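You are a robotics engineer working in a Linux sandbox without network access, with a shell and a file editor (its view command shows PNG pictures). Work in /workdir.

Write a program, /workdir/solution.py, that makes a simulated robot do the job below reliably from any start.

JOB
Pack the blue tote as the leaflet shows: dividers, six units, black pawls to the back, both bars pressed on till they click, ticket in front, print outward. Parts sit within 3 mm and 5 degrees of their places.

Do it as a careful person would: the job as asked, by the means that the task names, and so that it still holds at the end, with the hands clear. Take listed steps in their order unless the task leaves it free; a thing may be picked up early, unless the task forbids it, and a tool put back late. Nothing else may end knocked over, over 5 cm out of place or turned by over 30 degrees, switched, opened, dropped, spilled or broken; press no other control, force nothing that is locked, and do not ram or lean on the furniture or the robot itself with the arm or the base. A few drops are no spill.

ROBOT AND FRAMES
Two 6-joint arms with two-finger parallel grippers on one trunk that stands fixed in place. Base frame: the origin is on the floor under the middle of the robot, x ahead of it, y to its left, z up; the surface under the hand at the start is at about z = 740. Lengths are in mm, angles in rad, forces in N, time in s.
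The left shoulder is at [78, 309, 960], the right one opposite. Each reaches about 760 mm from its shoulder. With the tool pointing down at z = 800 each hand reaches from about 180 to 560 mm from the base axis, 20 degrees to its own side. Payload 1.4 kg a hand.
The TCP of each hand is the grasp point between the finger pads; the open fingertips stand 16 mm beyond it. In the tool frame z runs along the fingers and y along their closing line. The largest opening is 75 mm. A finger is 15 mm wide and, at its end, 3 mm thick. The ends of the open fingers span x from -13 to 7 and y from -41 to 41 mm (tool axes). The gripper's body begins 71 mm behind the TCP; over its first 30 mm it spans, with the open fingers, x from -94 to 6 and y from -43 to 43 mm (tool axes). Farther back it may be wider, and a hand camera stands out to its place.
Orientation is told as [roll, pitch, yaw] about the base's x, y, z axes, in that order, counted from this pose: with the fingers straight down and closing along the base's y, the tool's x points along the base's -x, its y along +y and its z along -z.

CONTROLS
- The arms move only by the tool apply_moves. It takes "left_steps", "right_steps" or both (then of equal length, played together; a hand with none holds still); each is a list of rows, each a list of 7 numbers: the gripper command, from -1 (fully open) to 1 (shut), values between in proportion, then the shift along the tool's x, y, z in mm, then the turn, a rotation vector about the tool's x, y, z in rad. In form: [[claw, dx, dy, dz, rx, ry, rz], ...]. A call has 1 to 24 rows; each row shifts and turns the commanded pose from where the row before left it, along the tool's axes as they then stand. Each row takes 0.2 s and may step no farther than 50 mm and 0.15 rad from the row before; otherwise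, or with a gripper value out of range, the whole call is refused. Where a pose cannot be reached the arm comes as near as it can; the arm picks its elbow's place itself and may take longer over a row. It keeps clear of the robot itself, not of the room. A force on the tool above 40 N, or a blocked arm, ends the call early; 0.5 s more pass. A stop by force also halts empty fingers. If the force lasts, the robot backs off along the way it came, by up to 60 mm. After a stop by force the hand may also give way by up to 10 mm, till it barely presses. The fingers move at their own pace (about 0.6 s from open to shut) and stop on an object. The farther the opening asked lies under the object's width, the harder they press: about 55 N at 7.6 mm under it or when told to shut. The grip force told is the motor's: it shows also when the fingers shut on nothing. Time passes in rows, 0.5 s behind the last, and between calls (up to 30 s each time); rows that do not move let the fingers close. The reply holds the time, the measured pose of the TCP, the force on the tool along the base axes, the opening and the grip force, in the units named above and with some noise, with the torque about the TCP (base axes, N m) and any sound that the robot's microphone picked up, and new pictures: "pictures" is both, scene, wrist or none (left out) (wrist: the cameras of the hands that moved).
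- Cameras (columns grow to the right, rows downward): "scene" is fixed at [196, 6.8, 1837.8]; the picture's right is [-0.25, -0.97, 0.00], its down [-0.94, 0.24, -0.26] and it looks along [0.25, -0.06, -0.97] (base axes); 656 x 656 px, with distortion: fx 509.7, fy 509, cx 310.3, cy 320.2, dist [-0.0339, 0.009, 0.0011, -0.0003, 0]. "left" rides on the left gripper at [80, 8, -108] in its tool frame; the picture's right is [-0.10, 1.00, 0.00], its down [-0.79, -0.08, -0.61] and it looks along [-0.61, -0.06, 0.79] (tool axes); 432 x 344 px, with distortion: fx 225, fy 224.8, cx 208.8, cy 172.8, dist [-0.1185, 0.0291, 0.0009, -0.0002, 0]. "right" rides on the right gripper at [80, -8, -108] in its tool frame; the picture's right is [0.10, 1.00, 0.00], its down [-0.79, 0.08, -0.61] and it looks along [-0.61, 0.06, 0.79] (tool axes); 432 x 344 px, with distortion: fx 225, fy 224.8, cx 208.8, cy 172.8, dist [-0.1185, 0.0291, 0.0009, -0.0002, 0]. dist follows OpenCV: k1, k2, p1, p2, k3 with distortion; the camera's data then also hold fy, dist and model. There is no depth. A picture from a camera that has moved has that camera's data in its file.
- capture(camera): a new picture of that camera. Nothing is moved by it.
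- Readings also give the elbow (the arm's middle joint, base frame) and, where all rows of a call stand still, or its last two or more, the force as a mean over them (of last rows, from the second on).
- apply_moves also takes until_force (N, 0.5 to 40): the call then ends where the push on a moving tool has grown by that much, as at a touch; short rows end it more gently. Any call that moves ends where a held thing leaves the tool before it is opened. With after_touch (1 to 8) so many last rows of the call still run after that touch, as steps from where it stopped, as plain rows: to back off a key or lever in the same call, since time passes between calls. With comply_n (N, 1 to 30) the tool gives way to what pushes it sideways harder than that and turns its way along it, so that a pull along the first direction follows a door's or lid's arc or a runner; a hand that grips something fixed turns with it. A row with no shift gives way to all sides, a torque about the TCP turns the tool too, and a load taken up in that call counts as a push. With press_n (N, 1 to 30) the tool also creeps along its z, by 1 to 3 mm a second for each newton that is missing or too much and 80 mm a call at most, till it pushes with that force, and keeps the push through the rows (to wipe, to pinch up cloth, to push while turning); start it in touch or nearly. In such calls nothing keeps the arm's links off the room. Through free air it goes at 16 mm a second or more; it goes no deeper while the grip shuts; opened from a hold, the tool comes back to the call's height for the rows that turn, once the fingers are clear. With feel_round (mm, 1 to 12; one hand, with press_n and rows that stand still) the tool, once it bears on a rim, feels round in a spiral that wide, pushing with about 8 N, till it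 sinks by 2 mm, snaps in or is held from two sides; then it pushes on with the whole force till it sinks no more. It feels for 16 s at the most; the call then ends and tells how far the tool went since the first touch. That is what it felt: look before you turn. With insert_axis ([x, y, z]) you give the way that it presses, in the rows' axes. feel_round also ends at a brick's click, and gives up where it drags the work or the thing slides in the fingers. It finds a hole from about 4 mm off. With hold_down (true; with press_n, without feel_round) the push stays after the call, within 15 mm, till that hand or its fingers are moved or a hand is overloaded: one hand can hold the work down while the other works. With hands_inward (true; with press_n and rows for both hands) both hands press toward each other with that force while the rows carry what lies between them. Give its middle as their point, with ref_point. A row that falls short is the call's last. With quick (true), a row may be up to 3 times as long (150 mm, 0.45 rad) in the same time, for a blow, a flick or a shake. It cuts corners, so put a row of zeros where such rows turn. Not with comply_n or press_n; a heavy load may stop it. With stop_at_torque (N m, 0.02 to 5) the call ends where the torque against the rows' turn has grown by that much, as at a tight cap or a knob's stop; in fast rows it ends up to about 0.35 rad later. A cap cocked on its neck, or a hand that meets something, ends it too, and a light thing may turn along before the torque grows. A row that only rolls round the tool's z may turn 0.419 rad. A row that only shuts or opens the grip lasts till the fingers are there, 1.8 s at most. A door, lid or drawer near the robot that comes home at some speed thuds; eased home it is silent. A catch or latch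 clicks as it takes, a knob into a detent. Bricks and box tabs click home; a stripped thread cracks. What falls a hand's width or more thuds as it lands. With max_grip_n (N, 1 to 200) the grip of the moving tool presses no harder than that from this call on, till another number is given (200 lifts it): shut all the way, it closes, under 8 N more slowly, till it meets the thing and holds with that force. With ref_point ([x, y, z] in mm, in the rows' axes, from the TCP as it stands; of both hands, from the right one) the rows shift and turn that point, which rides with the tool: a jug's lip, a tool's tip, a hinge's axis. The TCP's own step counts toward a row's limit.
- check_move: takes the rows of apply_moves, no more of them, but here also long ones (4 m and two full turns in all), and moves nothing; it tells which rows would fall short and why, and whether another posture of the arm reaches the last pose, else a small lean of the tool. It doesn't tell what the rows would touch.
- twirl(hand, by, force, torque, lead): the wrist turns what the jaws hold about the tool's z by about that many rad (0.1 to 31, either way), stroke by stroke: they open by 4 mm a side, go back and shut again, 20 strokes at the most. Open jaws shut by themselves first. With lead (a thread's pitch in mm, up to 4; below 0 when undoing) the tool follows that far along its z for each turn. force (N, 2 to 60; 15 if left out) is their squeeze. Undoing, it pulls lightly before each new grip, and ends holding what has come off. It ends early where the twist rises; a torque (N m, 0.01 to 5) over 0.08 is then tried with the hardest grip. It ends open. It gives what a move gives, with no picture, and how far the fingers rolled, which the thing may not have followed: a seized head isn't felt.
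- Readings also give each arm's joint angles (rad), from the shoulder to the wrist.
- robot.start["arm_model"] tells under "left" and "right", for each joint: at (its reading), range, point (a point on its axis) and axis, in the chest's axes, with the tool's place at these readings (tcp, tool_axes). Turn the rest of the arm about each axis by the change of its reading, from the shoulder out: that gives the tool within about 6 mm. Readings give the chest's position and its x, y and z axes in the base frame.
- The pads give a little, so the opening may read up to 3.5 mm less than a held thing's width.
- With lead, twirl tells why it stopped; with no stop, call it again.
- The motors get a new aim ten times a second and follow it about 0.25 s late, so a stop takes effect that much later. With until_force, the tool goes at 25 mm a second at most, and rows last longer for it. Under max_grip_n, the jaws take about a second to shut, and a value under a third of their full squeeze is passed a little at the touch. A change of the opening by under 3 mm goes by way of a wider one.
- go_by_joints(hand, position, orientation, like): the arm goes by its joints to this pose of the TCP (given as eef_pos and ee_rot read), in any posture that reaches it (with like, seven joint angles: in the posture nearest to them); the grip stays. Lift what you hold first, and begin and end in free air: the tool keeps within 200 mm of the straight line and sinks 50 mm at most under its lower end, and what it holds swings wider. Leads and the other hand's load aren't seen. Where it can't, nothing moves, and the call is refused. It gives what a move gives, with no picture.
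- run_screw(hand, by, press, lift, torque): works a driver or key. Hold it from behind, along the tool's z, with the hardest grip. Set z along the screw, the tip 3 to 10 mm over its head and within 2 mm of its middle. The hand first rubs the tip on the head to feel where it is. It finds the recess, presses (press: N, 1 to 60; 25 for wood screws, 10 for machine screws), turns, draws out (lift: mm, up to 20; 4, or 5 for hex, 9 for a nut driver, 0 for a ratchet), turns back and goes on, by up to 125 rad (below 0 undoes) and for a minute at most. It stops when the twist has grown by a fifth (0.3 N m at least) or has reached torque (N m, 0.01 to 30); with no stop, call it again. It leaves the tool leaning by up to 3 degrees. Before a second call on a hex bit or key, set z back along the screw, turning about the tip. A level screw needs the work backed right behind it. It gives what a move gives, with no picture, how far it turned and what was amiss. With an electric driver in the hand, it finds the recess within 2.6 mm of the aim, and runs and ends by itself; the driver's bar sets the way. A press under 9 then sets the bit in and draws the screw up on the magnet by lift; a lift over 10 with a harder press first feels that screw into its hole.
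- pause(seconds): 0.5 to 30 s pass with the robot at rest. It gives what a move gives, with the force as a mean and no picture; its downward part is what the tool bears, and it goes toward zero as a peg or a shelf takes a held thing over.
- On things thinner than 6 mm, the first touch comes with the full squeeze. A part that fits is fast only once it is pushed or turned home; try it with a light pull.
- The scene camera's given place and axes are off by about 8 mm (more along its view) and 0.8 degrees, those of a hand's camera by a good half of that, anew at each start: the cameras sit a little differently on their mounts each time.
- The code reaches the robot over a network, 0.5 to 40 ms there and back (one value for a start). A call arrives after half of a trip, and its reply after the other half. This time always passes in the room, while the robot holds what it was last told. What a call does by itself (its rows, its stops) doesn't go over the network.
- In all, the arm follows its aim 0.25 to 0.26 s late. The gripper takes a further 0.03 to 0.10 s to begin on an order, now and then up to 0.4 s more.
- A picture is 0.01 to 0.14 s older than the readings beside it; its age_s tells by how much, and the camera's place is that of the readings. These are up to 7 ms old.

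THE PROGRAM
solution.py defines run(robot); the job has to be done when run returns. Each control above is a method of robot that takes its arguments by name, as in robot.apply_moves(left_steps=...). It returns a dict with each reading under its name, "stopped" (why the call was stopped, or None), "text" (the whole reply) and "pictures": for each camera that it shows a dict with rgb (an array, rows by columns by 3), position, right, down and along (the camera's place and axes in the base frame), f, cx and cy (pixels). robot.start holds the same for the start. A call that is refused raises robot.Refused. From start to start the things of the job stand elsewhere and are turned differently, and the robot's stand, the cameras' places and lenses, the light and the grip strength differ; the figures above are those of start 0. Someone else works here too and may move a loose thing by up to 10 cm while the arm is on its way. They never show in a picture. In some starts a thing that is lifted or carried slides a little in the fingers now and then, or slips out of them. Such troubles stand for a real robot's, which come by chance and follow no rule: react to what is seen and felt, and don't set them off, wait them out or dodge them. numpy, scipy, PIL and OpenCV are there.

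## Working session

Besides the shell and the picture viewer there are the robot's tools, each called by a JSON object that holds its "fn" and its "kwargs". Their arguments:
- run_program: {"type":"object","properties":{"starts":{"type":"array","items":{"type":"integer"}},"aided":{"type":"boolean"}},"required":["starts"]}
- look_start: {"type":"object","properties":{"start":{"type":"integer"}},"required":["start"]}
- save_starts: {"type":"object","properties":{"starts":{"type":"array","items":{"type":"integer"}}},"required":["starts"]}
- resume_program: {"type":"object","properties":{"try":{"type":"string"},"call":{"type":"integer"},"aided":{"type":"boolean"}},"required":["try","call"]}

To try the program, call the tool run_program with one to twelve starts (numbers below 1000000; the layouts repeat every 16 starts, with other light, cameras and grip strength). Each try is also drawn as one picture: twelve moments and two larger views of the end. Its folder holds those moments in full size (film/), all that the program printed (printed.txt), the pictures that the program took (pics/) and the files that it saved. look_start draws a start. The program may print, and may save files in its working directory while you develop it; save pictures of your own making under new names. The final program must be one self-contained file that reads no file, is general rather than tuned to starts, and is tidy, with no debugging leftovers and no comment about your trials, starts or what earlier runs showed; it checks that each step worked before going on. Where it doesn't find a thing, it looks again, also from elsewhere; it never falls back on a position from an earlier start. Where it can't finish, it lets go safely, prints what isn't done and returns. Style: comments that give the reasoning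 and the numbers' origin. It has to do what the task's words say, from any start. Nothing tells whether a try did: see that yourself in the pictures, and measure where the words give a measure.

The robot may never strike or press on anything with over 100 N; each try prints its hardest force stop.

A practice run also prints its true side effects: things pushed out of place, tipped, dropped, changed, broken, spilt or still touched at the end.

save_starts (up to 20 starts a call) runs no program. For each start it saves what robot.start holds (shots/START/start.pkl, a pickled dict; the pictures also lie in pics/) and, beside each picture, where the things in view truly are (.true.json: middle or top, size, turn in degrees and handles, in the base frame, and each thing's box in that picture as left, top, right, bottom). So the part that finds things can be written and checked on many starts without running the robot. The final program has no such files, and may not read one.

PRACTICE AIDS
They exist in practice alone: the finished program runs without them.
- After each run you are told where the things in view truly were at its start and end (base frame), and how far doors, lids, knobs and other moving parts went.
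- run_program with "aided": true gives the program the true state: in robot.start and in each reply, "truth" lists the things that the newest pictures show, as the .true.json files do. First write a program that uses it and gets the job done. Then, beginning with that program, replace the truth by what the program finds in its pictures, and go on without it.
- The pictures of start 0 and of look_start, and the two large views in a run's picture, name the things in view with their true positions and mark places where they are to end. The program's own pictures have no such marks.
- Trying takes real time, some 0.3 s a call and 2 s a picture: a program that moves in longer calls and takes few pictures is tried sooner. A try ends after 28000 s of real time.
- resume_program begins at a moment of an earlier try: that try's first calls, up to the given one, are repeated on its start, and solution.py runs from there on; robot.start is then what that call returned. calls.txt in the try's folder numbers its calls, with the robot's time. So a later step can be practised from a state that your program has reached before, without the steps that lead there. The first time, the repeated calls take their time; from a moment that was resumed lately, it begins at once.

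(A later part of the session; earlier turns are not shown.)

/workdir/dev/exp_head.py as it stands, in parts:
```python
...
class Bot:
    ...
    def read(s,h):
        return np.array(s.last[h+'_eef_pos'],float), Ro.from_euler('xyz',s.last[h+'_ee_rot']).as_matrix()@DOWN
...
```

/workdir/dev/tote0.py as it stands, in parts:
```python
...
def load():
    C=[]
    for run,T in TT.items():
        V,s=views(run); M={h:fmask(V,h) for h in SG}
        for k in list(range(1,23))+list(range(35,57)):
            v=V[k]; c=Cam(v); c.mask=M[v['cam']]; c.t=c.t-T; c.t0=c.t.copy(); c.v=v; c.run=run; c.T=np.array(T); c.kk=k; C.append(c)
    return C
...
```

```bash
cd /workdir; cat src/d_arm.py
```

```text
# ----------------------------------------------------------------------------
# The arms: where they truly are, and how to bring them to a pose
# ----------------------------------------------------------------------------

# Friction: a joint moves once its command is this far (rad) from the middle of a band. Fitted
# to commands and readings in free air: the arm's weight (per N m) widens the band and moves it.
FRICTION = np.array([8.9, 13.0, 18.3, 22.5, 19.3, 14.8]) * 1e-3
FRICTION_BY_WEIGHT = np.array([0, 1.9, 0, 0, 0, 0]) * 1e-3
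MIDDLE_BY_WEIGHT = np.array([0, -0.5, -0.55, -0.6, 0, 0]) * 1e-3
STIFFNESS = np.array([80, 80, 80, 10, 10, 10.0])  # N m per rad
LEAST_STEP = np.array([0.7, 1.5, 6.0, 1.5, 1.5, 1.5]) * 1e-3  # smaller ones come out by chance
RELUCTANCE = np.array([30, 0, 150, 30, 30, 15.0])  # mm per rad: the elbow is the coarsest to trim
# How links depart from their motors, fitted to hand-camera poses: bend per N m of
# weight, and backlash (the link trails the motor's last motion).
BEND = np.array([0.0, 0.8, 2.5, 1.3, 10.0, 0.0]) * 1e-3
BACKLASH = np.array([2.9, 1.3, 0.0, 1.2, 2.5, 2.5]) * 1e-3
OFFSET_SIGMA = np.array([10, 10, 10, 60, 35, 45]) * 1e-3  # the task: mostly 2 to 6 degrees
SLOP_SIGMA = np.array([1.0, 0.8, 0.8, 1.5, 1.5, 3.0]) * 1e-3  # what the fit leaves
STAND_PITCH = -0.013
OPEN = 75.0


class Trouble(Exception):
    """A step did not work."""


def tool_reading(reply, name):
    return pose(reply[name + "_eef_pos"],
                Rotation.from_euler("xyz", reply[name + "_ee_rot"]).as_matrix() @ DOWN)


class HandPart:
    """A finger (sign 1 or -1: its side along the tool's y) or the palm (sign 0)."""

    def __init__(self, arm, sign):
        self.arm, self.sign, self.name = arm, sign, f"{arm.name} hand {sign}"
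        self.shape = finger_shape(sign, sign == arm.side) if sign else palm_shape(arm.side)

    def locate(self):
        tool, motion = self.arm.locate()
        return tool @ pose((0, self.sign * self.arm.opening / 2, 0)), motion

    @property
    def frame(self):
        return self.locate()[0]


class Arm:
    def __init__(self, rig, name):
        self.rig, self.belief, self.name, self.side = rig, rig.belief, name, SIDE[name]
        start = rig.robot.start
        self.offsets = self.belief.add(OFFSET_SIGMA)
        self.stand_error = self.belief.add([2.5, 3.5, 2.5, 0.002, 0.004, 0.002])
        # The task has the fingertips off by only some millimetres, so the shoulder's
        # place makes up for most of what the wrist's offset does on its 230 mm lever.
        self.belief.tie(self.stand_error, self.offsets.start + 3, [230, 0, -45, 0, 0, 0])
        self.bend = self.belief.add(0.3 * BEND + 3e-4)
        self.backlash = self.belief.add(np.array([1, 0.5, 0.3, 1, 1, 3]) * 1e-3)
        self.slop = self.belief.add(SLOP_SIGMA)
        self.mount_error = self.belief.add([4, 3, 5, 0.008, 0.008, 0.008])
        self.command = tool_reading(start, name)
        self.mount = inv(self.command) @ camera_pose(start["pictures"][name])
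        self.joints = inverse(self.side, self.command)
        self.play = np.zeros(6)  # -1 to 1: the side of its backlash that each motor is on
        self.opening, self.asked_opening = start[name + "_gripper_width"], OPEN
        self.band_error = np.zeros((2, 6))  # of its middle and its half width, as learnt so far
        self.force, self.held, self.adrift = np.zeros(3), None, False
        self.parts = [HandPart(self, sign) for sign in (1, -1, 0)]

    def advance(self, joints):
        step = joints - self.joints
        self.play = np.clip(self.play + step / 0.003, -1, 1)
        # The unexplained error is new after a joint has gone some 0.15 rad.
        self.belief.fade(self.slop, np.exp(-abs(step) / 0.15), SLOP_SIGMA)
        self.joints = joints

    def distrust_joints(self):
        """Let the next picture alone tell where the camera is: the readings are good to a
        millimetre, and would spoil a measurement that is good to a third of one."""
        self.belief.loosen(self.slop, 3 * SLOP_SIGMA)

    def read(self, reply):
        reading = tool_reading(reply, self.name)
        self.advance(inverse(self.side, reading))
        self.opening = reply[self.name + "_gripper_width"]
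        self.force = np.array(reply[self.name + "_ft_force"])

    def true_joints(self, joints, play):
        mean = self.belief.mean
        weight = gravity_torques(*forward(self.side, joints))
        return (joints + mean[self.offsets] + mean[self.slop] + (BEND + mean[self.bend]) * weight
                - (BACKLASH + mean[self.backlash]) * play), weight

    def stand(self):
        nominal = pose(shoulder(self.side), rot((0, STAND_PITCH, 0)))
        stand, motion = self.belief.frame(np.eye(4), None, nominal, self.stand_error)
        return stand @ pose(-shoulder(self.side)), motion

    def locate(self, joints=None, play=None):
        """The tool's true pose, and its motion by the unknowns."""
        joints = self.joints if joints is None else joints
        play = self.play if play is None else play
        angles, weight = self.true_joints(joints, play)
        tool, points, directions = forward(self.side, angles)
        base, motion = self.stand()
        directions = directions @ base[:3, :3].T
        twists = np.c_[np.cross(place(base, points), directions), directions].T
        motion[:, self.offsets] = motion[:, self.slop] = twists
        motion[:, self.bend] = twists * weight
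        motion[:, self.backlash] = -twists * play
        return base @ tool, motion

    @property
    def tool(self):
        return self.locate()[0]

    def locate_camera(self):
        return self.belief.frame(*self.locate(), self.mount, self.mount_error)

    def view(self, picture):
        """A picture tells the camera's read pose more finely than a reply tells the tool's."""
        self.advance(inverse(self.side, camera_pose(picture) @ inv(self.mount)))
        return View(picture, self.locate_camera)

    def joints_for(self, tool, play=0.0):
        """The readings at which the tool truly has this pose."""
        angles = inverse(self.side, inv(self.stand()[0]) @ tool)
        joints = angles - self.belief.mean[self.offsets]
        return joints + angles - self.true_joints(joints, play)[0]

    def margin(self, tools):
        return joint_margin(inverse(self.side, inv(self.stand()[0]) @ tools) - self.belief.mean[self.offsets])

    def outline(self, opening, signs=(1, -1, 0)):
        """Points on the hand's parts, in the tool's frame."""
        return np.concatenate([part.shape.outline + (0, part.sign * opening / 2, 0)
                               for part in self.parts if part.sign in signs])

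    def balls(self, joints):
        """Centres and radii of balls that cover the arm: its links first, then the hand."""
        tool, points, _ = forward(self.side, joints + self.belief.mean[self.offsets])
        tool, points = self.stand()[0] @ tool, place(self.stand()[0], points)
        links = [np.linspace(points[k], points[k + 1], n) for k, n in ((1, 6), (2, 6), (3, 2))]
        hand = place(tool, [(-44, 0, -125), (-65, 0, -80), (-10, 0, -85), (-20, 0, -35), (0, 0, 0),
                            (45, 0, -122), (86, 0, -118)])
        return np.concatenate(links + [hand]), np.r_[[45] * 6, [42] * 6, 40, 40, 45, 65, 65, 60, 42, 25, 30]

    def rows_to(self, joints):
        """Rows that take the command to these joint angles, each within a row's limits."""
        goal = forward(self.side, joints)[0]
        turn = rotvec(self.command[:3, :3].T @ goal[:3, :3])
        shift = goal[:3, 3] - self.command[:3, 3]
        count = int(max(np.linalg.norm(shift) / 49, np.linalg.norm(turn) / 0.148)) + 1
        rows = [[self.claw, *((self.command[:3, :3] @ rot(turn * k / count)).T @ shift / count).tolist(),
                 *(turn / count).tolist()] for k in range(count)]
        self.command = goal
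        return rows

    def send(self, commands):
        """Play joint commands."""
        rows = [row for joints in commands for row in self.rows_to(joints)]
        for first in range(0, len(rows), 24):
            self.play_rows(rows[first:first + 24])

    def play_rows(self, rows, **options):
        reply = self.rig.call("apply_moves", **{self.name + "_steps": rows}, **options)
        if reply["stopped"] or "commanded pose is now" in reply["text"] or "out of reach" in reply["text"]:
            self.command, self.adrift = tool_reading(reply, self.name), True
            if self.held and "left the tool" in reply["text"]:
                self.held.lose()
            raise Trouble(f"the {self.name} arm did not get there: {reply['stopped']}")
        if self.held:
            self.check_grip()

    def check_grip(self):
        """The pads give, so the opening reads up to 3.5 mm under the width; on a sheet, 2."""
        part = self.held
        if not -(4 if part.width > 6 else 2.3) < self.opening - part.width < 2:
            part.lose()
            raise Trouble(f"the {part.name} is not between the fingers")

    def rehome(self):
        """Rows only tell changes, so the sum kept here drifts from the robot's command by a
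        millimetre or two in a job, and by more at a stop. A move by joints to where the arm
        already stands sets the command anew. Only in free air."""
        command = forward(self.side, self.band(self.joints)[0])[0]
        angles = Rotation.from_matrix(command[:3, :3] @ DOWN).as_euler("xyz")
        with contextlib.suppress(self.rig.robot.Refused):
            self.rig.call("go_by_joints", hand=self.name, position=command[:3, 3].tolist(),
                          orientation=angles.tolist(), like=np.insert(self.joints, 2, 0.0).tolist())
            self.command, self.adrift = command, False

    def band(self, joints):
        """The middle of the commands that leave the joints at rest there, and the half width."""
        weight = gravity_torques(*forward(self.side, joints))
        return self.band_error + [joints + MIDDLE_BY_WEIGHT * weight, FRICTION + FRICTION_BY_WEIGHT * abs(weight)]

    def follow(self, path, trust=np.inf):
        """Lead each moving joint by its friction; then return the command to the middle of
        the friction band, so that the arm does not creep. A miss of up to trust (mm) is put
        down to friction, a larger one to something in the way."""
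        self.band_error[0] *= np.exp(-abs(path[-1] - self.joints).max() / 3)
        commands, heading = [], np.zeros(6)
        for joints in path:
            moving = abs(joints - self.joints) > LEAST_STEP
            heading = np.where(moving, np.sign(joints - self.joints), heading)
            middle, friction = self.band(joints)
            commands.append(middle + friction * heading)
            self.advance(np.where(moving, joints, self.joints))
        self.send(commands + 2 * commands[-1:] + [middle])
        if np.linalg.norm((forward(self.side, path[-1])[0] - forward(self.side, self.joints)[0])[:3, 3]) < trust:
            self.learn(path[-1] - self.joints, heading)

    def learn(self, miss, heading):
        """What is missed in free air tells where the friction band lies in this posture. A
        miss that hardly moves the tool (under 70 mm per rad: a nearly straight elbow) is
        not chased, for the robot takes poses and not joint angles."""
        tool, motion = self.locate()
        twists = motion[:, self.offsets].T
        slopes = np.c_[twists[:, :3] + np.cross(twists[:, 3:], tool[:3, 3]), 150 * twists[:, 3:]]
        felt = slopes @ slopes.T
        miss = np.linalg.solve(felt + 70**2 * np.eye(6), felt @ miss) * abs(heading)
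        miss *= 0.02 / max(abs(miss).max(), 0.02)
        limits = np.array([FRICTION + 0.01, 0.4 * FRICTION])
        self.band_error = np.clip(self.band_error + [0.3 * miss, 0.05 * miss * heading], -limits, limits)

    def hovering(self, goal, height):
        """The pose from which the shoulder's lift alone comes down to goal by height."""
        joints = self.joints_for(goal)
        joints[1] -= height / np.linalg.norm((goal[:3, 3] - shoulder(self.side))[:2])
        return self.locate(joints, np.zeros(6))[0]

    def landing(self, goal, keys):
        """Where the shoulder's lift alone brings the key points (tool frame) level with
        goal: the joints there, what the points and the tool's turn then miss, and how
        the joints change that."""
        joints, play = self.joints.copy(), np.where(np.arange(6) == 1, 1.0, self.play)
        for _ in range(3):
            tool, motion = self.locate(joints, play)
            twists, points = motion[:, self.offsets].T, place(tool, keys)
            slopes = twists[:, None, :3] + np.cross(twists[:, None, 3:], points)
            miss = place(goal, keys) - points
            joints[1] += miss[:, 2].mean() / slopes[1, :, 2].mean()
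        # Uneven height counts less than a miss sideways, a turn like a miss at 40 mm.
        miss = np.r_[(miss * (1, 1, 0.25)).ravel(), 40 * rotvec(goal[:3, :3] @ tool[:3, :3].T)]
        return joints, miss, np.c_[(slopes * (1, 1, 0.25)).reshape(6, -1), 40 * twists[:, 3:]].T

    def aim(self, goal, keys, tolerance):
        """Trim the hovering arm for a landing. Joints that stand still keep their angles
        exactly, so this is far finer than a straight move of all joints."""
        hover = (self.landing(goal, keys)[0] - self.joints)[1]
        for _ in range(7):
            joints, miss, slopes = self.landing(goal, keys)
            if abs(miss[:-3]).max() < tolerance:
                return True
            used = np.ones(6, bool)
            for _ in range(2):  # the second time without the steps that are too small to make
                step = np.linalg.lstsq(np.r_[slopes * used, np.diag(RELUCTANCE)], np.r_[miss, np.zeros(6)], None)[0]
                used &= (abs(step) > LEAST_STEP) | (np.arange(6) == 1)
            sunk = joints[1] + step[1] - hover - self.joints[1]
            step[1] = sunk if abs(sunk) > 0.005 else 0.0  # the shoulder keeps the height, to 3 mm
            if not step[used].any():
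                break
            self.follow([self.joints + step * used])
        return False

    def land(self, goal, keys, beyond):
        """Come down by the shoulder alone, and lean on what is met as if to go beyond (mm).
        Its friction may hold it back by up to 6 mm; then it is aimed that much lower."""
        for _ in range(2):
            joints = self.landing(shifted(goal, -beyond * UP), keys)[0]
            count = int(abs(joints[1] - self.joints[1]) / 0.006) + 1
            self.follow(np.linspace(self.joints, joints, count + 1)[1:], trust=0)
            short = (place(self.tool, keys) - place(goal, keys))[:, 2].mean()
            if not 2 < short < 6:
                return
            beyond += short

    def push(self, point, force):
        """Bear down on point with this force (N). Each joint is led by the twist of its own
        spring: a command that merely lies deeper would bend the soft wrist and push sideways."""
        twists = self.locate()[1][:, self.offsets].T
        torques = -1e-3 * force * (twists[:, :3] + np.cross(twists[:, 3:], point))[:, 2]
        middle, friction = self.band(self.joints)
        lead = torques / STIFFNESS + np.clip(torques / STIFFNESS, -friction, friction)
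        self.send([middle + share * lead for share in (0.5, 0.8, 1, 1, 1)])

    def relax(self):
        """Stop pushing."""
        self.send(self.band(self.joints)[:1])

    def line_path(self, goal, step=20.0, start=None):
        """Straight in the room, to a true pose."""
        start = self.tool if start is None else start
        turn, shift = rotvec(start[:3, :3].T @ goal[:3, :3]), goal[:3, 3] - start[:3, 3]
        count = int(max(np.linalg.norm(shift), 300 * np.linalg.norm(turn)) / step) + 2
        shares = np.sin(0.5 * np.pi * np.arange(1, count + 1) / count)
        poses = [pose(start[:3, 3] + s * shift, start[:3, :3] @ rot(s * turn)) for s in shares]
        path, play, last = [], self.play, self.joints_for(start, self.play)
        for tool in poses:
            play = np.clip(play + (self.joints_for(tool, play) - last) / 0.003, -1, 1)
            last = self.joints_for(tool, play)
            path.append(last)
        return path

    def tool_for(self, frame):
        """The tool's pose that brings what it holds to frame."""
        return frame @ inv(self.held.frame) @ self.tool

    def move(self, goal, step=20.0, trust=np.inf):
        self.follow(self.line_path(goal, step), trust)

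    def set_opening(self, opening, **options):
        self.asked_opening = opening
        self.play_rows([[self.claw, 0, 0, 0, 0, 0, 0]], **options)

    @property
    def claw(self):
        return float(np.clip(1 - 2 * self.asked_opening / OPEN, -1, 1))


def joint_path(corners, step):
    """Straight legs in joint space, each with a gentle start and end."""
    legs = []
    for start, goal in zip(corners, corners[1:]):
        count = int(abs(goal - start).max() / step * 1.4) + 2
        shares = 0.5 - 0.5 * np.cos(np.pi * np.arange(1, count + 1) / count)
        legs.append(start + shares[:, None] * (goal - start))
    return np.concatenate(legs)


class Rig:
    """The robot with its cameras, and the belief about it and about the things."""

    def __init__(self, robot):
        self.robot, self.belief = robot, Belief()
        self.arms = {name: Arm(self, name) for name in SIDE}
        self.heard = ""

    def call(self, control, **arguments):
        reply = getattr(self.robot, control)(**arguments)
        for arm in self.arms.values():
            arm.read(reply)
        self.heard += reply["text"]
        return reply
```

```bash
cd /workdir; ls runs/040_start134 runs/040_start143; awk -F'[][ ]' '$2>=112 && $2<=142' runs/040_start144/log.txt | cut -c1-190
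```

```text
runs/040_start134:
calls.txt
film.png
log.txt
ov
printed.txt
solution.py

runs/040_start143:
calls.txt
film.png
log.txt
ov
printed.txt
solution.py
[112 242s]   move right by [ 0.3 -0.3  0.2] err [0.4 0.2 1.4] r[ 0.1 -0.2 -0.1] F [-4.  -2.3 -1.2] 
[113 244s]   move right by [-0.4 -0.2 -4.9] err [0.9 0.6 1.8] r[ 0.1 -0.3 -0. ] F [-4.  -2.7 -1.4] 
[114 245s]   move right by [-0.9 -0.6  0.1] err [-0.5  0.  -0.1] r[-0.   0.   0.1] F [-3.  -2.2 -0.7] 
[115 247s]   move right by [ 0.5 -0.  -5. ] err [1.1 0.6 0.8] r[ 0.2 -0.3 -0. ] F [-0.7  0.  -0.4] 
[116 248s]   move right by [-1.1 -0.6  0.1] err [ 0.8  0.1 -0.1] r[ 0.  -0.1 -0. ] F [-1.6 -0.4 -0.4] 
[117 250s]   move right by [-0.8 -0.1 -4.9] err [1.4 0.5 3. ] r[ 0.2 -0.4 -0. ] F [ 3.6  2.  -0.7] 
[118 252s]   move right by [-1.4 -0.5  0.2] err [ 1.1  0.2 -0. ] r[ 0.1 -0.2 -0. ] F [-3.6 -2.4 -1.5] 
[119 254s]   move right by [-1.1 -0.2 -4.9] err [1.3 0.7 1.8] r[ 0.2 -0.4 -0. ] F [-1.9 -1.7 -0.6] 
[120 255s]   move right by [-1.3 -0.7  0.2] err [ 1.3  0.6 -0. ] r[ 0.2 -0.4 -0. ] F [-0.1  0.8 -0.9] 
[121 257s]   move right by [-1.3 -0.6 -4.8] err [2.1 0.6 1.3] r[ 0.2 -0.5 -0.1] F [2.7 1.5 0. ] 
[122 258s]   move right by [-2.1 -0.6  0.2] err [ 1.8  0.7 -0.4] r[ 0.2 -0.5 -0. ] F [-1.  -0.7 -0.6] 
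[123 260s]   move right by [-1.8 -0.7 -4.8] err [1.8 1.1 0.8] r[ 0.2 -0.6 -0. ] F [-1.2 -1.5 -0.4] 
[124 262s]   move right by [-1.8 -1.1  0.2] err [1.9 0.9 0.4] r[ 0.2 -0.4 -0. ] F [-1.2 -1.3 -1.2] 
[125 263s]   move right by [-1.9 -0.9 -4.8] err [2.4 1.  3.7] r[ 0.2 -0.4 -0. ] F [2.5 1.2 0.5] 
[126 265s]   move right by [-2.4 -1.   0.2] err [ 0.5 -0.   0.3] r[ 0.1 -0.2 -0. ] F [ 3.8  2.  -0.4] 
[127 267s]   move right by [-0.5  0.  -4.9] err [0.4 0.2 2.1] r[ 0.1 -0.3 -0.1] F [3.4 1.9 1.5] 
[128 268s]   move right by [-0.4 -0.2 -5.7] err [0.7 0.4 5.3] r[ 0.2 -0.4 -0. ] F [2.2 1.7 2.1] 
[129 270s]   move right by [-0.7 -0.4  0.2] err [0.4 0.  0.3] r[ 0.1 -0.2 -0.1] F [-0.3 -0.7  0.3] 
[130 272s]   move right by [-0.4 -0.  -7.9] err [0.7 0.4 6.9] r[ 0.1 -0.4  0. ] F [-1.3 -0.7  1.5] 
[130 272s]   lowered False 30.0 [ 0.9  0.5 35.5  0.9  0.5 34.2] F [-1.3 -0.7  1.5]
[132 272s] see#62 True tote:0.76 doubt 0.6 [-1.1 -0.7 -0.1] r[ 0.  -0.   0.1]
[132 272s] see#63 True tote:0.74 doubt 2.3 [-0.9 -0.  -0.6] r[-0.1  0.1  0. ]
[132 272s] see#64 True short:0.92 doubt 1.5 [ 0.5 -0.1  0.3] r[-0.  -0.5 -0. ]
[132 272s] see#65 True short:0.78 doubt 0.6 [-0.1 -0.   0. ] r[-0.   0.1 -0. ]
[132 272s]   load True [ 2.8 45.4 39.9] r[ 0.1 -0.8 -0.2] inhand [-0.3 -0.2 -1.8 -0.1 -0.  -0. ]
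[133 276s]   move right by [ 0.   0.  46.5] err [-11.1  -5.5 -15.1] r[-1.3  2.9  0. ] F [-0.4 -0.2 -3.9] 
[133 276s] TROUBLE the short divider does not go in
[134 278s]   move right by [ 0.  0. 50.] err [-2.3 -1.6 -0.2] r[-0.2  0.6 -0. ] F [ 0.4 -0.1  0.5] 
[140 286s] see#66 False tote:0.27 doubt 1.1 [ 0. -0. -0.] r[-0.  0. -0.]
[140 286s] see#67 False tote:0.07 doubt 1.0 [ 0. -0. -0.] r[ 0. -0.  0.]
[140 286s] see#68 True tote:0.81 doubt 4.7 [-16.   -7.7   0.3] r[ 0.  -0.1 -0.9]
[140 286s] see#69 True tote:0.73 doubt 1.6 [0.1 1.6 0.2] r[ 0.1 -0.  -0. ]
[140 286s] see#70 True short:0.90 doubt 3.7 [-1.5 -0.1 -1.7] r[-0.  -0.4 -0. ]
[140 286s] see#71 True short:0.64 doubt 1.1 [0.6 0.  0. ] r[-0.   0.1  0. ]
[140 286s]   load True [  9.3  48.5 108. ] r[-0.5  0.6  0.9] inhand [ 1.  -0.2 -0.5 -0.1 -0.3 -0.1]
[141 291s]   move right by [ -8.1  -2.7 -38.7] err [-1.9 -1.5 -2.7] r[-0.3  0.6  0.1] F [ 1.3  1.  -0.2] 
```

```bash
cd /workdir; awk -F'[][ ]' '$2>=505 && $2<=526' runs/040_start141/log.txt | grep -v see# | cut -c1-260
```

```text
[507 908s]   move right by [  0.   -0.  -43.8] err [-0.5 -0.4 -1.9] r[-0.2  0.2 -0. ] F [ 0.2  1.1 -1.4] 
[509 910s]   move right by [  2.7   1.6 -27.8] err [-0.7 -0.4  0.6] r[-0.1  0.2  0.1] F [ 0.1 -0.9 -0.5] 
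[509 910s]   aim True in 0: 1.1 -> [ 1.1  0.7 -0.   0.2 -0.2 -0.1]
[510 912s]   land 0 err [-1.3 -0.8 -0.2] F [-0.2 -0.8 -0.6] 
[512 916s]   move right by [ 0.   0.  90.4] err [ 0.1 -0.   1.2] r[ 0.  -0.1  0.1] F [-0.5 -0.6  0. ] 
[512 916s]   width 0.6
[513 921s]   robot: left hand out of reach, approached as far as the arm can: row 21 (row 21: the arm would meet the robot's body; short by 4.0 mm and 0.017 rad)
[513 921s] TROUBLE the left arm did not get there: None
[515 926s]   robot: left hand out of reach, approached as far as the arm can: row 14 (row 14: the arm would meet the robot's body; short by 5.0 mm and 0.07 rad)
[515 926s] TROUBLE the left arm did not get there: None
[517 929s]   robot: left hand out of reach, approached as far as the arm can: row 7 (row 7: the arm would meet the robot's body; short by 7.0 mm and 0.035 rad)
[517 929s] TROUBLE the left arm did not get there: None
[524 937s]   load True [-112.3   11.8   97.9] r[ 10.9 -12.6  89.6] inhand [ 5.4 -0.1  0.9 -0.2  0.7 -0.2]
[525 941s]   move right by [ -0.7   0.8 -42.3] err [-0.1  0.2  0.9] r[ 0.  -0.1  0.1] F [ 0.  -0.2 -0.3] 
```

```bash
cd /workdir; sed -n 95,235p src/b_shapes.py
```

```text
        return points[np.unique(np.round(points / 3), axis=0, return_index=True)[1]]

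    def distance(self, points):
        """A lower bound of each point's distance from the shape (below 0: inside)."""
        heights = points @ self.planes[:, :3].T + self.planes[:, 3]
        return np.maximum.reduceat(heights, self.firsts, 1).min(1)


def ring(x, y, radius, count):
    angles = np.arange(count) * 2 * np.pi / count
    return np.c_[x + radius * np.cos(angles), y + radius * np.sin(angles)]


def finger_shape(sign, carriage):
    """A finger in the tool's frame, at opening 0: a blade that thickens toward its root.

    The corners were triangulated from the hand cameras' pictures at several openings.
    The finger on the camera's side has its carriage in front.
    """
    shape, mirror = Shape(), np.array([1, sign, 1])
    tip, bend = (6, 2.9, 16.5), (6.3, 7.5, -10.9)
    knee, top = ((5.5, 24, -48.5), (3.1, 25.7, -68)) if carriage else ((6.4, 24.9, -53.1), (6.4, 25, -61.2))
    heel, flank, root = (-7, -0.3, 14), (-29.4, 1, -10.9), (-75, 3.6, -62)
    shape.hull(mirror * [tip, (6, 0, 16.5), heel, (-7, 2.4, 14), bend, (6.3, 0, -10.9), flank,
                         (-29.4, 6.5, -10.9)], "black")
    shape.hull(mirror * [bend, (6.3, 0, -10.9), flank, knee, top, (top[0], 2, top[2]), root,
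                         (-75, *top[1:]), (-75, 2, top[2])], "black")
    for start, end in ((tip, bend), (bend, knee), (knee, top), (heel, root), (top, (-30, *top[1:]))):
        trim = 0.1 * np.subtract(end, start)
        shape.line(mirror * (start + trim), mirror * (end - trim), spacing=3)
    if carriage:
        shape.box((1, 5), (-35 * sign, 20 * sign), (-70, -61.6), "black")
        shape.line((5, -35 * sign, -70), (5, -35 * sign, -66), spacing=2)
    return shape


def palm_shape(side):
    """The gripper's body (sizes from the task), the wrist, and the camera on its stalk."""
    shape = Shape()
    shape.box((-94, 1), (-43, 43), (-101, -70.5), "black")
    shape.line((1, -32 * side, -70.5), (1, -5 * side, -70.5), spacing=3)
    shape.cylinder(-44, 0, 33, (-200, -101), "black")
    shape.box((-20, 80), (8 * side - 9, 8 * side + 9), (-132, -116), "black")
    shape.hull(place(pose((80, 8 * side, -108), rot((0, -0.657, 0))),
                     list(itertools.product((-14, 14), (-14, 14), (-26, -1)))), "black")
    return shape


TABLE_Z = 740.0  # given in the task

# The tote, measured on close-up pictures. Its frame lies in the middle of its
# underside, x toward the back (the leaflet), y to the left.
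TOTE_X, TOTE_Y, TOTE_RIM = 106.0, 134.4, 64.0
WALL, FLOOR = 2.5, 4.0
SLOT_Y, SLOT_TOP, POCKET_TOP = 44.5, 58.0, 55.0
SOCKET_X, SOCKET_Y = 114.0, 89.0


def tote_shape():
    """The rim is rounded and the sockets' bores are chamfered, so their edges show a little low."""
    shape, rim = Shape(), TOTE_RIM - 0.5
    shape.box((-TOTE_X, TOTE_X), (-TOTE_Y, TOTE_Y), (0, FLOOR), "blue")
    in_x, in_y = TOTE_X - WALL, TOTE_Y - WALL
    for s in (1, -1):
        shape.box((s * in_x, s * TOTE_X), (-TOTE_Y, TOTE_Y), (0, rim), "blue")
        shape.box((-TOTE_X, TOTE_X), (s * in_y, s * TOTE_Y), (0, rim), "blue")
        shape.line((s * TOTE_X, -128, rim), (s * TOTE_X, 128, rim), 1.5, 8)
        shape.line((s * in_x, -126, rim), (s * in_x, 126, rim), 0.5, 8)
        shape.line((-98, s * in_y, rim), (98, s * in_y, rim), 0.5, 8)
        shape.box((-70, 70), (s * TOTE_Y, s * 144.6), (59, rim), "blue")  # the handle
        shape.line((-66, s * 144.6, rim), (66, s * 144.6, rim), 0.7, 8)
        shape.box((-112, -TOTE_X), (s * 32, s * 41), (10, POCKET_TOP), "blue")  # the pocket's side
        shape.box((-5, 5), (s * 126.5, s * in_y), (FLOOR, SLOT_TOP), "blue")  # ribs
        for t in (1, -1):
            shape.box((s * 98, s * in_x), (t * 39.5, t * 49.5), (FLOOR, SLOT_TOP), "blue")
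            shape.line((t * 74, s * TOTE_Y, rim), (t * 102, s * TOTE_Y, rim), 0.7, 7)
            shape.line((t * 70, s * 137, rim), (t * 70, s * 143, rim), 0.4, 3)
            shape.line((s * 105.7, t * 134.1, 10), (s * 105.7, t * 134.1, 58), 0.3, 8)
            shape.cylinder(s * SOCKET_X, t * SOCKET_Y, 8.2, (48, rim), "blue")
            shape.circle(s * SOCKET_X, t * SOCKET_Y, rim, 8.2)
            shape.circle(s * SOCKET_X, t * SOCKET_Y, rim - 0.5, 4.1, 0.7, 12)
    shape.box((-112, -TOTE_X), (-41, 41), (10, 19), "blue")
    return shape


# A unit's frame lies under its tube, x toward the side of the pawl.
UNIT_LEGS, UNIT_BODY, UNIT_TOP, UNIT_RADIUS, TUBE_RADIUS = 15.8, 28.5, 54.0, 32.3, 12.6
PAWL = (28.3, -18.8)


def unit_shape():
    shape, radius = Shape(), UNIT_RADIUS
    angles = np.linspace(-np.pi / 2, np.pi / 2, 13)
    arc = radius * np.c_[np.cos(angles), np.sin(angles)]
    front = np.array([(-38.2, radius), (-43.7, 18), (-45.2, 0), (-44.7, -20), (-49.3, -radius)])
    shape.prism(np.r_[arc, front[:4], [(-44.7, -radius)]], (UNIT_LEGS, UNIT_BODY), "white")
    shape.prism([front[3], front[4], (-40, -radius)], (UNIT_LEGS, UNIT_BODY), "white")
    front = np.c_[[np.interp(np.arange(13) / 3, range(5), column) for column in front.T]].T
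    for z, weight in ((UNIT_BODY, 1.0), (UNIT_LEGS, 0.5)):
        for outline in (arc[:7], arc[6:], front):
            shape.curve(np.c_[outline, np.full(len(outline), z)], weight)
        for s in (1, -1):
            shape.line((-34, s * radius, z), (-2, s * radius, z), weight, 4)
    for (x, y), top, outer, inner in (((0, 0), UNIT_TOP + 0.5, TUBE_RADIUS, 10.65), (PAWL, 35.9, 13.5, 11.7)):
        shape.cylinder(x, y, outer, (UNIT_BODY, top), "white")
        shape.cylinder(x, y, inner, (top - 1, top + 0.05), "grey")  # the dark hollow
        shape.circle(x, y, top, outer, 0.5)
        shape.circle(x, y, top, inner)
    shape.cylinder(*PAWL, 8.5, (35, 36.0), "black")
    return shape


# The frames of dividers and ticket lie in the middle of their lower edges, x along them.
LONG, SHORT, DIVIDER_HEIGHT, DIVIDER_THICKNESS = 262.0, 205.0, 50.0, 3.0
TICKET_SIZE, TICKET_THICKNESS = 74.0, 2.0


def divider_shape(length):
    """The long divider has two notches from above, a short one has one from below."""
    shape, end, half, top = Shape(), length / 2, DIVIDER_THICKNESS / 2, DIVIDER_HEIGHT
    notches = [-SLOT_Y, SLOT_Y] if length == LONG else [0.0]
    mouth = top if length == LONG else 0.0
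    ends = np.reshape([-end, *(x + d for x in notches for d in (-2, 2)), end], (-1, 2))
    shape.box((-end, end), (-half, half), (top / 2, top - mouth), "grey")
    for xs in ends:
        shape.box(xs, (-half, half), (top / 2, mouth), "grey")
    for y in (half, -half):
        for low, high in ends:
            shape.line((low + 5, y, top), (high - 5, y, top))
            shape.line((low + 5, y, 0), (high - 5, y, 0), 0.3, 9)
        for s in (1, -1):
            shape.line((s * end, y, 14), (s * end, y, top - 2), 1.0, 4)
            for x in notches:
                shape.line((x + 2 * s, y, top / 2), (x + 2 * s, y, abs(mouth - 7)), 0.4, 4)
    return shape


def ticket_shape():
    """The print, with its green band on top, is on the side of +y."""
    shape, end, half, band = Shape(), TICKET_SIZE / 2, TICKET_THICKNESS / 2, 56.0
    shape.box((-end, end), (-half, half), (0, TICKET_SIZE), "white")
```

```bash
cd /workdir; cat > dev/jams.py <<'E'
import sys,glob,re,numpy as np
np.set_printoptions(precision=1,suppress=True,linewidth=170)
num=lambda s:np.array([float(x) for x in re.findall(r'-?\d+\.?\d*',s)])
n=0
for d in sorted(glob.glob('/workdir/runs/0*_start*')):
    if int(d.split('/')[-1][:3])<int(sys.argv[1]): continue
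    try: t=open(d+'/log.txt').read().split('\n')
    except OSError: continue
    if any('INJECT' in l for l in t): continue
    n+=1
    for i,l in enumerate(t):
        if 'TROUBLE' in l and 'not go in' in l and sys.argv[2] in l:
            b=t[:i][::-1]
            low=next(x for x in b if 'lowered' in x); load=next(x for x in b if ' load ' in x); mv=next(x for x in b if ' move ' in x); pk=next(x for x in b if 'PICK' in x)
            k=b.index(low); pre=sum([num(x.split('doubt')[1])[1:3] for x in b[:k] if 'True tote' in x],np.zeros(2))
            a=t[i:]; k=next((j for j,x in enumerate(a) if ' load ' in x),len(a)); post=sum([num(x.split('doubt')[1])[1:3] for x in a[:k] if 'True tote' in x],np.zeros(2))
            print(d.split('/')[-1].replace('_start',' '),l.split()[0],l.split('the ')[1][:5],pk.split()[3][0],'lean',pk.split()[-1],'x',num(pk.split('tip')[1])[0],'|',low.split('lowered')[1].split('F [')[0][:48],'| load',load.split('load')[1].split('inhand')[0][5:],'pre',pre,'| out',num(mv.split('err')[1])[:3],'post',post)
print(n,'runs')
E
python dev/jams.py 30 divider | sed 's/  */ /g'
```

```text
032 56 [155 short r lean 20 x -20.0 | False 30.0 [-1.4 0.4 35.2 -1.4 0.1 36. ] | load [ -3. -45.1 41.3] r[0. 0.2 0. ] pre [1.2 0.6] | out [1.5 1.4 2.4] post [-2.5 -0.4]
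032 64 [154 short r lean 20 x -20.0 | False 30.0 [ 3. 0.1 45.2 3. 0.4 43.1] | load [ 2.8 -44.1 50.3] r[ 0.3 -0.6 -0.1] pre [-0.6 -0.2] | out [-1.8 -1.2 -1.8] post [-0.2 -0.5]
033 66 [167 short r lean 15 x 20.0 | False 30.0 [ 1.2 0.7 37.3 1.2 0.9 36.3] | load [ 2.3 -43.8 42.8] r[ 0.3 0.2 -0. ] pre [-0.5 0.2] | out [-2.1 -1. -2.1] post [-1. 0.3]
033 66 [199 short r lean 15 x 20.0 | False -5 [0.6 0.4 6.8 0.6 0.3 5.9] | load [ 1. -44.1 10.4] r[ 0.2 -1.1 -0. ] pre [0. 0.3] | out [-0.9 -0.5 -1.2] post [ 1. -1.3]
033 66 [217 short r lean 15 x 20.0 | False 30.0 [ 3.4 1.3 57.3 3.4 1.5 54.5] | load [ 4.6 -43. 61.4] r[ 0.4 -0.1 0.1] pre [-0.3 -0.3] | out [-0.6 -0.4 1.8] post [-0.1 -0.1]
034 90 [121 short r lean 45 x -30.0 | False 30.0 [ 0.7 1.1 37.3 0.7 0.8 36.2] | load [-3.3 45.6 41.8] r[ 0.1 -0.2 0.3] pre [ 1.8 -0.2] | out [-0.2 0.6 -1.5] post [-0.7 -0.2]
035 87 [139 short r lean 40 x -10.0 | False 30.0 [ 1.4 -0.2 37. 1.4 0.3 36.2] | load [ 2.8 44.9 41.5] r[ 0.2 -0.5 -0.2] pre [-0.9 -0.3] | out [-0.3 -0.8 -1.4] post [-0.9 -1.4]
035 89 [127 short r lean 30 x -20.0 | False 30.0 [ 2.3 1.6 37.3 2.3 1.5 35.3] | load [ 3.4 45.6 41.1] r[ 0.3 -0.9 -0.1] pre [-2. 0.] | out [-5.8 -4.5 -2.6] post [-3.1 -2.7]
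035 89 [164 short r lean 30 x -20.0 | False 30.0 [ 1.5 0.8 36.1 1.5 0.9 35. ] | load [ 1.2 45.5 40.4] r[ 0.1 0.4 -0.2] pre [-1.2 -0.4] | out [-3.3 -2.5 -4.7] post [-4.9 -3.1]
035 96 [172 short r lean 20 x -20.0 | False 30.0 [ 2.5 1.1 37. 2.5 1. 34.8] | load [ 2.7 -43.4 41.5] r[ 0.1 -0.6 -0.1] pre [-0.7 -0.1] | out [-3.7 -1.3 -1.5] post [-1. -1.]
035 99 [170 short r lean 20 x -20.0 | False 30.0 [ 1.7 1.3 36.5 1.7 1.2 34.7] | load [ 3. -43.6 42.1] r[ 0.3 -0.5 -0.1] pre [-0.6 0.2] | out [-2.1 -1.9 -1.2] post [-0.6 -0.9]
035 99 [195 short r lean 20 x -20.0 | False 30.0 [-1. 0.1 34.2 -1. -0.1 34.4] | load [ -3. -44. 38.5] r[0.1 0.6 0. ] pre [-0.3 -0.6] | out [-0.6 -0.5 -2.4] post [-1.9 -1.7]
036 90 [74 long r lean 45 x -60.0 | False 30.0 [ 3.2 1.3 53.9 3.2 1.3 53.1] | load [ 2.3 1.5 57.5] r[-0.4 -0.4 90.1] pre [-0.2 -0.3] | out [-0.8 -0.3 -4.6] post [-0.2 0.4]
037 125 [96 long r lean 20 x -10.0 | False 30.0 [ 1.4 2.5 36.7 1.6 2.5 34.6] | load [ 1.1 3.2 41. ] r[ 0.2 -0.5 90.1] pre [ 0.1 -0.6] | out [ -7.5 -8.6 -13.7] post [ -7.8 -12.2]
037 125 [165 short l lean 20 x -20.0 | False 30.0 [ 2.2 -1.4 52.6 2.2 -1.5 50.5] | load [-6.2 43.3 45.9] r[-0.3 10.6 -0. ] pre [-0.1 0. ] | out [-0.3 0.9 -1.2] post [1. 0.2]
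037 125 [180 short l lean 20 x -20.0 | False 30.0 [ 3.3 -1.7 54.8 3.3 -1.9 52.7] | load [ 3.9 43.1 57.3] r[-0.3 -0.8 0.1] pre [-0.3 -0.3] | out [-0.8 0.3 -1.1] post [-0.3 0.1]
037 128 [149 short r lean 20 x -20.0 | False 30.0 [ 2.8 -0. 51.2 2.8 0.4 50.2] | load [ 3.1 -44.4 55.8] r[ 0.2 -0.2 -0.2] pre [-0.1 0. ] | out [-0.8 -0.2 -2.2] post [-0.2 0.5]
040 134 [129 short r lean 20 x -20.0 | False 30.0 [ 1.7 0.9 36.1 1.7 1. 34.2] | load [ 3.1 45.2 40.1] r[ 0.3 -1.2 -0.2] pre [-1.8 -0.1] | out [-7.5 -4.5 0.2] post [-13.2 -9.2]
040 137 [108 short r lean 30 x -20.0 | False 30.0 [ 4. 3.4 59.3 4. 3.1 55.7] | load [ 4.2 48.5 61.8] r[ 0.8 -0.7 0.1] pre [-0.2 -0.5] | out [0.3 0.7 0.5] post [-1.1 0.3]
040 143 [83 long r lean 30 x -10.0 | False 30.0 [-0.7 1.6 34.6 0.1 1.6 33.1] | load [ 1.8 2.7 40.2] r[ 0.2 -0.4 90.1] pre [-0.5 -0.7] | out [ -2.8 -2.5 -10.2] post [-5.8 -6.9]
040 143 [186 short r lean 20 x -20.0 | False 30.0 [ 3.6 2.2 56.8 3.6 2.7 54.3] | load [ 3.7 -42.2 61. ] r[ 0.8 -0.7 -0.2] pre [-0.6 -0.1] | out [ 1. 0.2 -1.8] post [ 0.1 -0.2]
040 144 [133 short r lean 20 x -20.0 | False 30.0 [ 0.9 0.5 35.5 0.9 0.5 34.2] | load [ 2.8 45.4 39.9] r[ 0.1 -0.8 -0.2] pre [-2. -0.7] | out [-11.1 -5.5 -15.1] post [-15.9 -6.1]
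63 runs
```

```bash
cd /workdir; cat src/e_bench.py src/e_parts.py
```

```text
# ----------------------------------------------------------------------------
# The bench: what stands where, looking at it, and moving clear of it
# ----------------------------------------------------------------------------

TUCKED = np.array([0.0, 0.0, 1.75, 1.25, np.pi / 2, 0.0])  # hand high, near the shoulder
PARK_SWING = -0.9  # rad outward: the arm then hides nothing from the scene camera


def detours(joints):
    """Corners that get the hand out of the way, the mildest first: none, lifted by the shoulder,
    drawn in. Lifting keeps a load over the table, and its far end does not dip."""
    lifted = [joints - lift * np.eye(6)[1] for lift in (0.07, 0.15)]
    drawn = [np.r_[joints[0], (joints + share * (TUCKED - joints))[1:4], joints[4:]] for share in (0.15, 0.35, 0.65, 1)]
    return [[]] + [[corner] for corner in lifted + drawn]


class Bench(Rig):
    def __init__(self, robot):
        super().__init__(robot)
        self.left, self.right = self.arms["left"], self.arms["right"]
        self.scene_error = self.belief.add([5, 5, 10, 0.011, 0.011, 0.011])
        self.things = []
        self.shares, self.fit = {}, None  # of the last look: the edges found of each thing

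    def add(self, kind, *arguments):
        self.things.append(kind(self.belief, *arguments))
        return self.things[-1]

    def located(self, but=()):
        return [thing for thing in self.things if thing.nominal is not None and thing not in but]

    def other(self, arm):
        return self.right if arm is self.left else self.left

    def picture(self, arm=None):
        """A new view from this arm's camera, or from the scene camera."""
        name = arm.name if arm else "scene"
        picture = self.robot.capture(camera=name)["pictures"][name]
        if arm:
            return arm.view(picture)
        return View(picture, lambda: self.belief.frame(np.eye(4), None, camera_pose(picture), self.scene_error))

    def bodies(self, but=(), hands=None):
        parts = [part for arm in self.arms.values() for part in arm.parts if part not in but and not hands]
        return [(thing.shape, thing.frame) for thing in self.located(but) + parts] + (hands or [])

    def freeze(self, view, anchor):
        """Tie a view to a thing that it shows, so that it still serves after the arms have moved."""
        offset, view.hands = inv(anchor.frame) @ view.locate()[0], self.bodies(self.things)
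        view.locate = lambda: (anchor.frame @ offset, anchor.locate()[1])
        return view

    def see(self, views, needed, helpers=(), accept=0.55):
        """Fit things to some views; true if all that are needed were found. The helpers pin
        the camera down, and are left out where they do not fit."""
        things, self.shares = [*needed, *helpers], {}
        while things:
            self.fit = observe(self.belief, views, things, lambda view: self.bodies(things, view.hands), accept)
            shares = self.fit.shares
            self.shares.update(shares)
            poor = [thing for thing, share in shares.items() if share < accept]
            if not poor:
                return bool(shares) and all(thing in shares for thing in needed)
            if all(thing in needed for thing in poor):
                break
            things = [thing for thing in things if thing in needed or thing not in poor]
        return False

    def gap(self, points, but=(), far=40.0):
        """The least distance of these points from the table and the things, up to far."""
        least = min(far, points[:, 2].min() - TABLE_Z)
        for thing in self.located(but):
            if not isinstance(thing.carrier, Arm):
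                local = place(inv(thing.frame), points)
                local = local[((local > thing.shape.low - least) & (local < thing.shape.high + least)).all(1)]
                if len(local):
                    least = min(least, thing.shape.distance(local).min())
        return least

    def arm_gap(self, arm, joints, other_joints=None):
        """The distance between the two arms, less 12 mm: their commands lead them by so much,
        and the robot's own guard goes by the commands."""
        other = self.other(arm)
        mine, radii = arm.balls(joints)
        theirs, other_radii = other.balls(other.joints if other_joints is None else other_joints)
        return (np.linalg.norm(mine[:, None] - theirs, axis=-1) - radii[:, None] - other_radii).min() - 12

    def clearance(self, arm, joints):
        """The least distance of the arm, and of what it holds, from everything else."""
        tool = arm.locate(joints)[0]
        points = place(tool, arm.outline(max(arm.opening, arm.asked_opening)))
        if arm.held:
            load = place(tool @ inv(arm.tool) @ arm.held.frame, arm.held.shape.outline)
            centres, radii = self.other(arm).balls(self.other(arm).joints)
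            if (np.linalg.norm(load[::10, None] - centres, axis=-1) < radii + 10).any():
                return 0.0
            points = np.r_[points, load]
        links = arm.balls(joints)[0][6:14]
        return min(self.gap(points), self.gap(links, far=80.0) - 40, self.arm_gap(arm, joints))

    def route(self, arm, goal):
        """Corners in joint space of a clear way to goal, with the least detour at either end."""
        start = arm.joints
        at_ends = min(self.clearance(arm, start), self.clearance(arm, goal)) - 2
        pairs = itertools.product(enumerate(detours(start)), enumerate(detours(goal)))
        pairs = sorted(pairs, key=lambda pair: pair[0][0] + pair[1][0])
        for needed in sorted({min(at_ends, 18 + sag) for sag in (0, arm.held.sag if arm.held else 0)})[::-1]:
            for (_, first), (_, last) in pairs:
                corners = [start, *first, *last, goal]
                if all(self.clearance(arm, joints) >= needed for joints in joint_path(corners, 0.07)):
                    return corners
        return None

    def go(self, arm, goal):
        """Travel to these joint angles; the other arm makes room if it must."""
        corners = self.route(arm, goal) if self.arm_gap(arm, goal) > 15 else None
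        if not corners and self.park(self.other(arm)):
            corners = self.route(arm, goal)
        if not corners:
            raise Trouble(f"the {arm.name} arm has no clear way")
        if arm.adrift:
            arm.rehome()
        if abs(goal - arm.joints).max() > 0.02:
            arm.follow(joint_path(corners, 0.1))
            arm.rehome()

    def travel(self, arm, tool):
        self.go(arm, arm.joints_for(tool))

    def park(self, arm):
        """True if the arm had to move."""
        goal = np.r_[PARK_SWING, TUCKED[1:]]
        corners = abs(arm.joints - goal).max() > 0.1 and self.route(arm, goal)
        if corners:
            arm.follow(joint_path(corners, 0.1))
        return bool(corners)

    def vantage(self, arm, target, yaw, distance, lean=0.0):
        """A clear tool pose, near this yaw and lean, that shows target just short of the
        fingertips (24 degrees off the tool's z; the tips are at 31)."""
        aim = arm.mount[:3, 3] + distance * np.array([-np.sin(24 * DEG), 0, np.cos(24 * DEG)])
        changes = itertools.product(np.arange(-90, 91, 15) * DEG, np.arange(-20, 61, 10) * DEG)
        for turn, more in sorted(changes, key=lambda change: np.hypot(change[0], 1.5 * change[1])):
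            axes = hand_axes(yaw + turn, lean + more)
            tool = pose(target - axes @ aim, axes)
            if arm.margin(tool) > 0.02 and self.gap(place(tool, arm.outline(OPEN))) > 22:
                return tool
        return None

    def view_from(self, arm, target, yaw, distance, lean=0.0):
        tool = self.vantage(arm, target, yaw, distance, lean)
        if tool is None:
            return None
        self.travel(arm, tool)
        return self.picture(arm)


# ----------------------------------------------------------------------------
# The parts, and the ways to grip them
# ----------------------------------------------------------------------------

LEANS = np.arange(-30, 61, 5) * DEG
TIP = np.array([0.0, 0.0, 16.5])  # the middle of the fingertips' ends, 13 mm wide


def grip_at(x, y, lowest, yaw, lean):
    """A tool pose with the fingertips' ends at x, y, their lower corner at this height."""
    axes = hand_axes(yaw, lean)
    return pose((x, y, lowest + 6.5 * abs(np.sin(lean))) - axes @ TIP, axes)


class Part(Thing):
    """grips are tool poses in the part's frame, each with its cost. The fingers come down with
    opening, and close on width."""

    just_found = False  # by a search, which sees more than the look before a grip
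    last_seen = taken_from = None
    round = False  # gripped on a tube, which can roll between the pads; flat sides cannot
    sag = 0.0  # mm that it is carried higher, in case it slides in the fingers

    def __init__(self, belief, name, shape, width, opening, rows):
        super().__init__(belief, name, shape)
        self.width, self.opening = width, opening
        self.grips, self.costs = (np.array(column) for column in zip(*rows))
        self.grip = self.grips[0]  # the one last used

    def distrust_grip(self):
        """Make the last grip dearer, and those within some 20 mm and 20 degrees of it."""
        unlike = np.linalg.norm((self.grips - self.grip) * (2, 2, 2, 0.05), axis=(1, 2))
        self.costs += 3 * np.exp(-unlike**2)

    def lose(self):
        """Its pose is unknown from now on; last_seen is where to start looking."""
        self.last_seen = self.frame
        if isinstance(self.carrier, Arm):
            self.carrier.held = None
        self.carrier = self.nominal = None

    def keys(self, arm):
        """The points that have to hit their places, in the frame of the tool that holds it."""
        return place(inv(arm.tool) @ self.frame, self.tips)

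    def take(self, arm):
        """From now on it rides in this hand, squared up and centred by the fingers."""
        self.taken_from = self.frame
        held = inv(arm.tool) @ self.frame
        if self.round:
            turn = np.cross(held[:3, 2], held[:3, 2] * (1, 0, 1))
        else:
            turn = np.cross(held[:3, 1], (0, np.sign(held[1, 1]), 0))
        held = pose(TIP, rot(turn)) @ pose(-TIP) @ held
        held[1, 3] = 0.0
        self.put(arm.tool @ held, [0.7, 0.25, 0.7, 0.006, 0.008, 0.006], arm)
        arm.held = self


class Strip(Part):
    """A divider, bar or ticket: pinched across, with the fingertips at one of these depths
    below its top. A shallow grip lets the hand lean farther, but the part may slide out of it."""

    def __init__(self, belief, name, shape, depths):
        end, half, top = shape.high
        self.tips = np.array([(s * min(end, SOCKET_X), 0, shape.low[2]) for s in (1, -1)])
        self.sag = 5 + 0.2 * end  # a slide turns it by up to 0.2 rad, which drops one end
        rows = []
        for x, yaw, lean, depth in itertools.product(np.arange(-110, 111, 10.0), (0, np.pi), LEANS, depths):
            middle = x - depth * np.tan(lean) * np.cos(yaw) / 2  # of what the pads cover
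            if abs(middle) < end - 18:
                cost = (middle / 55) ** 2 + (lean / 0.6) ** 2 + 12 * (1 - depth / depths[0]) ** 2
                rows.append((grip_at(x, 0, top - depth, yaw, lean), cost))
        super().__init__(belief, name, shape, 2 * half, 2 * half + 12, rows)


class Unit(Part):
    """Gripped by its tube from any side; low on it, unless the pawl's cup is in the way."""

    round = True

    def __init__(self, belief):
        self.tips = np.c_[ring(0, 0, 25, 3), np.zeros(3)]
        rows = []
        for lowest, yaw, lean in itertools.product((33.0, 39.5), np.arange(0, 360, 10) * DEG, LEANS):
            beyond = 9 * np.sin(lean) - 2  # so that the tube's axis crosses the pads
            rows.append((grip_at(beyond * np.cos(yaw), beyond * np.sin(yaw), lowest, yaw, lean),
                         (lowest - 33) / 13 + (lean / 0.6) ** 2))
        super().__init__(belief, "unit", unit_shape(), 2 * TUBE_RADIUS, 2 * TUBE_RADIUS + 16, rows)


PINCH_OPENING = 30.0


def edge_pinches():
    """Tool poses in a unit's frame, with their costs, that take its body's edge between an upper
    and a lower finger: 11 mm deep, away from the cup and the three legs. The fingers' backs slope
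    by 18 degrees, so they point 21 degrees down to keep off the table."""
    places = [(-34, 0, 0), (-14, 21, -90), (-14, -21, 90)]
    places += [(21 * np.cos(angle * DEG), 21 * np.sin(angle * DEG), angle + 180) for angle in (25, 50, 75, -80)]
    for (x, y, inward), askew, roll in itertools.product(places, (0, 15, -15, 30, -30), (90, -90)):
        axes = hand_axes((inward + askew) * DEG, 69 * DEG) @ rot((0, 0, roll * DEG))
        yield pose((x, y, 20.5) - axes @ TIP, axes), (askew / 25) ** 2
```

```bash
cd /workdir; grep -l "robot's body" runs/*/log.txt; grep -h "PICK.*ticket" runs/0[34]*/log.txt | sed 's/^\[[^]]*\]//' | sed 's/  */ /g' | awk '{print $2}' | sort | uniq -c; grep "PICK left.*\(ticket\|divider\|bar\)" runs/0[34]*/log.txt | sed 's/log.txt:\[[^]]*\]//; s/runs.//; s/  */ /g' | grep -E "start(13|29|45|61|93|109|125|141)/"; sed -n 510,520p runs/040_start141/calls.txt | cut -c1-200
```

```text
runs/040_start141/log.txt
     53 right
032_start61/ PICK left short divider [424.2 -78.9] 0 tip [-20. 0. 30.2] lean 20
032_start61/ PICK left bar [ 388.3 -193.7] 0 tip [0. 0. 7.5] lean 50
035_start93/ PICK left short divider [424.3 -73.5] 1 tip [-20. 0. 30.2] lean 20
037_start125/ PICK left short divider [424.3 -75.9] 0 tip [-20. 0. 30.2] lean 20
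037_start125/ PICK left bar [ 389.2 -190.6] 0 tip [0. 0. 7.5] lean 50
040_start141/ PICK left short divider [421.2 -83.8] 0 tip [-20. 0. 30.2] lean 20
040_start141/ PICK left bar [ 385.6 -198. ] 0 tip [-10. 0. 7.5] lean 50
510 912.2 s apply_moves
511 913.1 s apply_moves
512 916.1 s apply_moves
513 921.4 s apply_moves
514 922.5 s go_by_joints
515 925.8 s apply_moves
516 926.9 s go_by_joints
517 928.8 s apply_moves
518 929.8 s go_by_joints
519 932.0 s apply_moves
520 932.7 s go_by_joints
```

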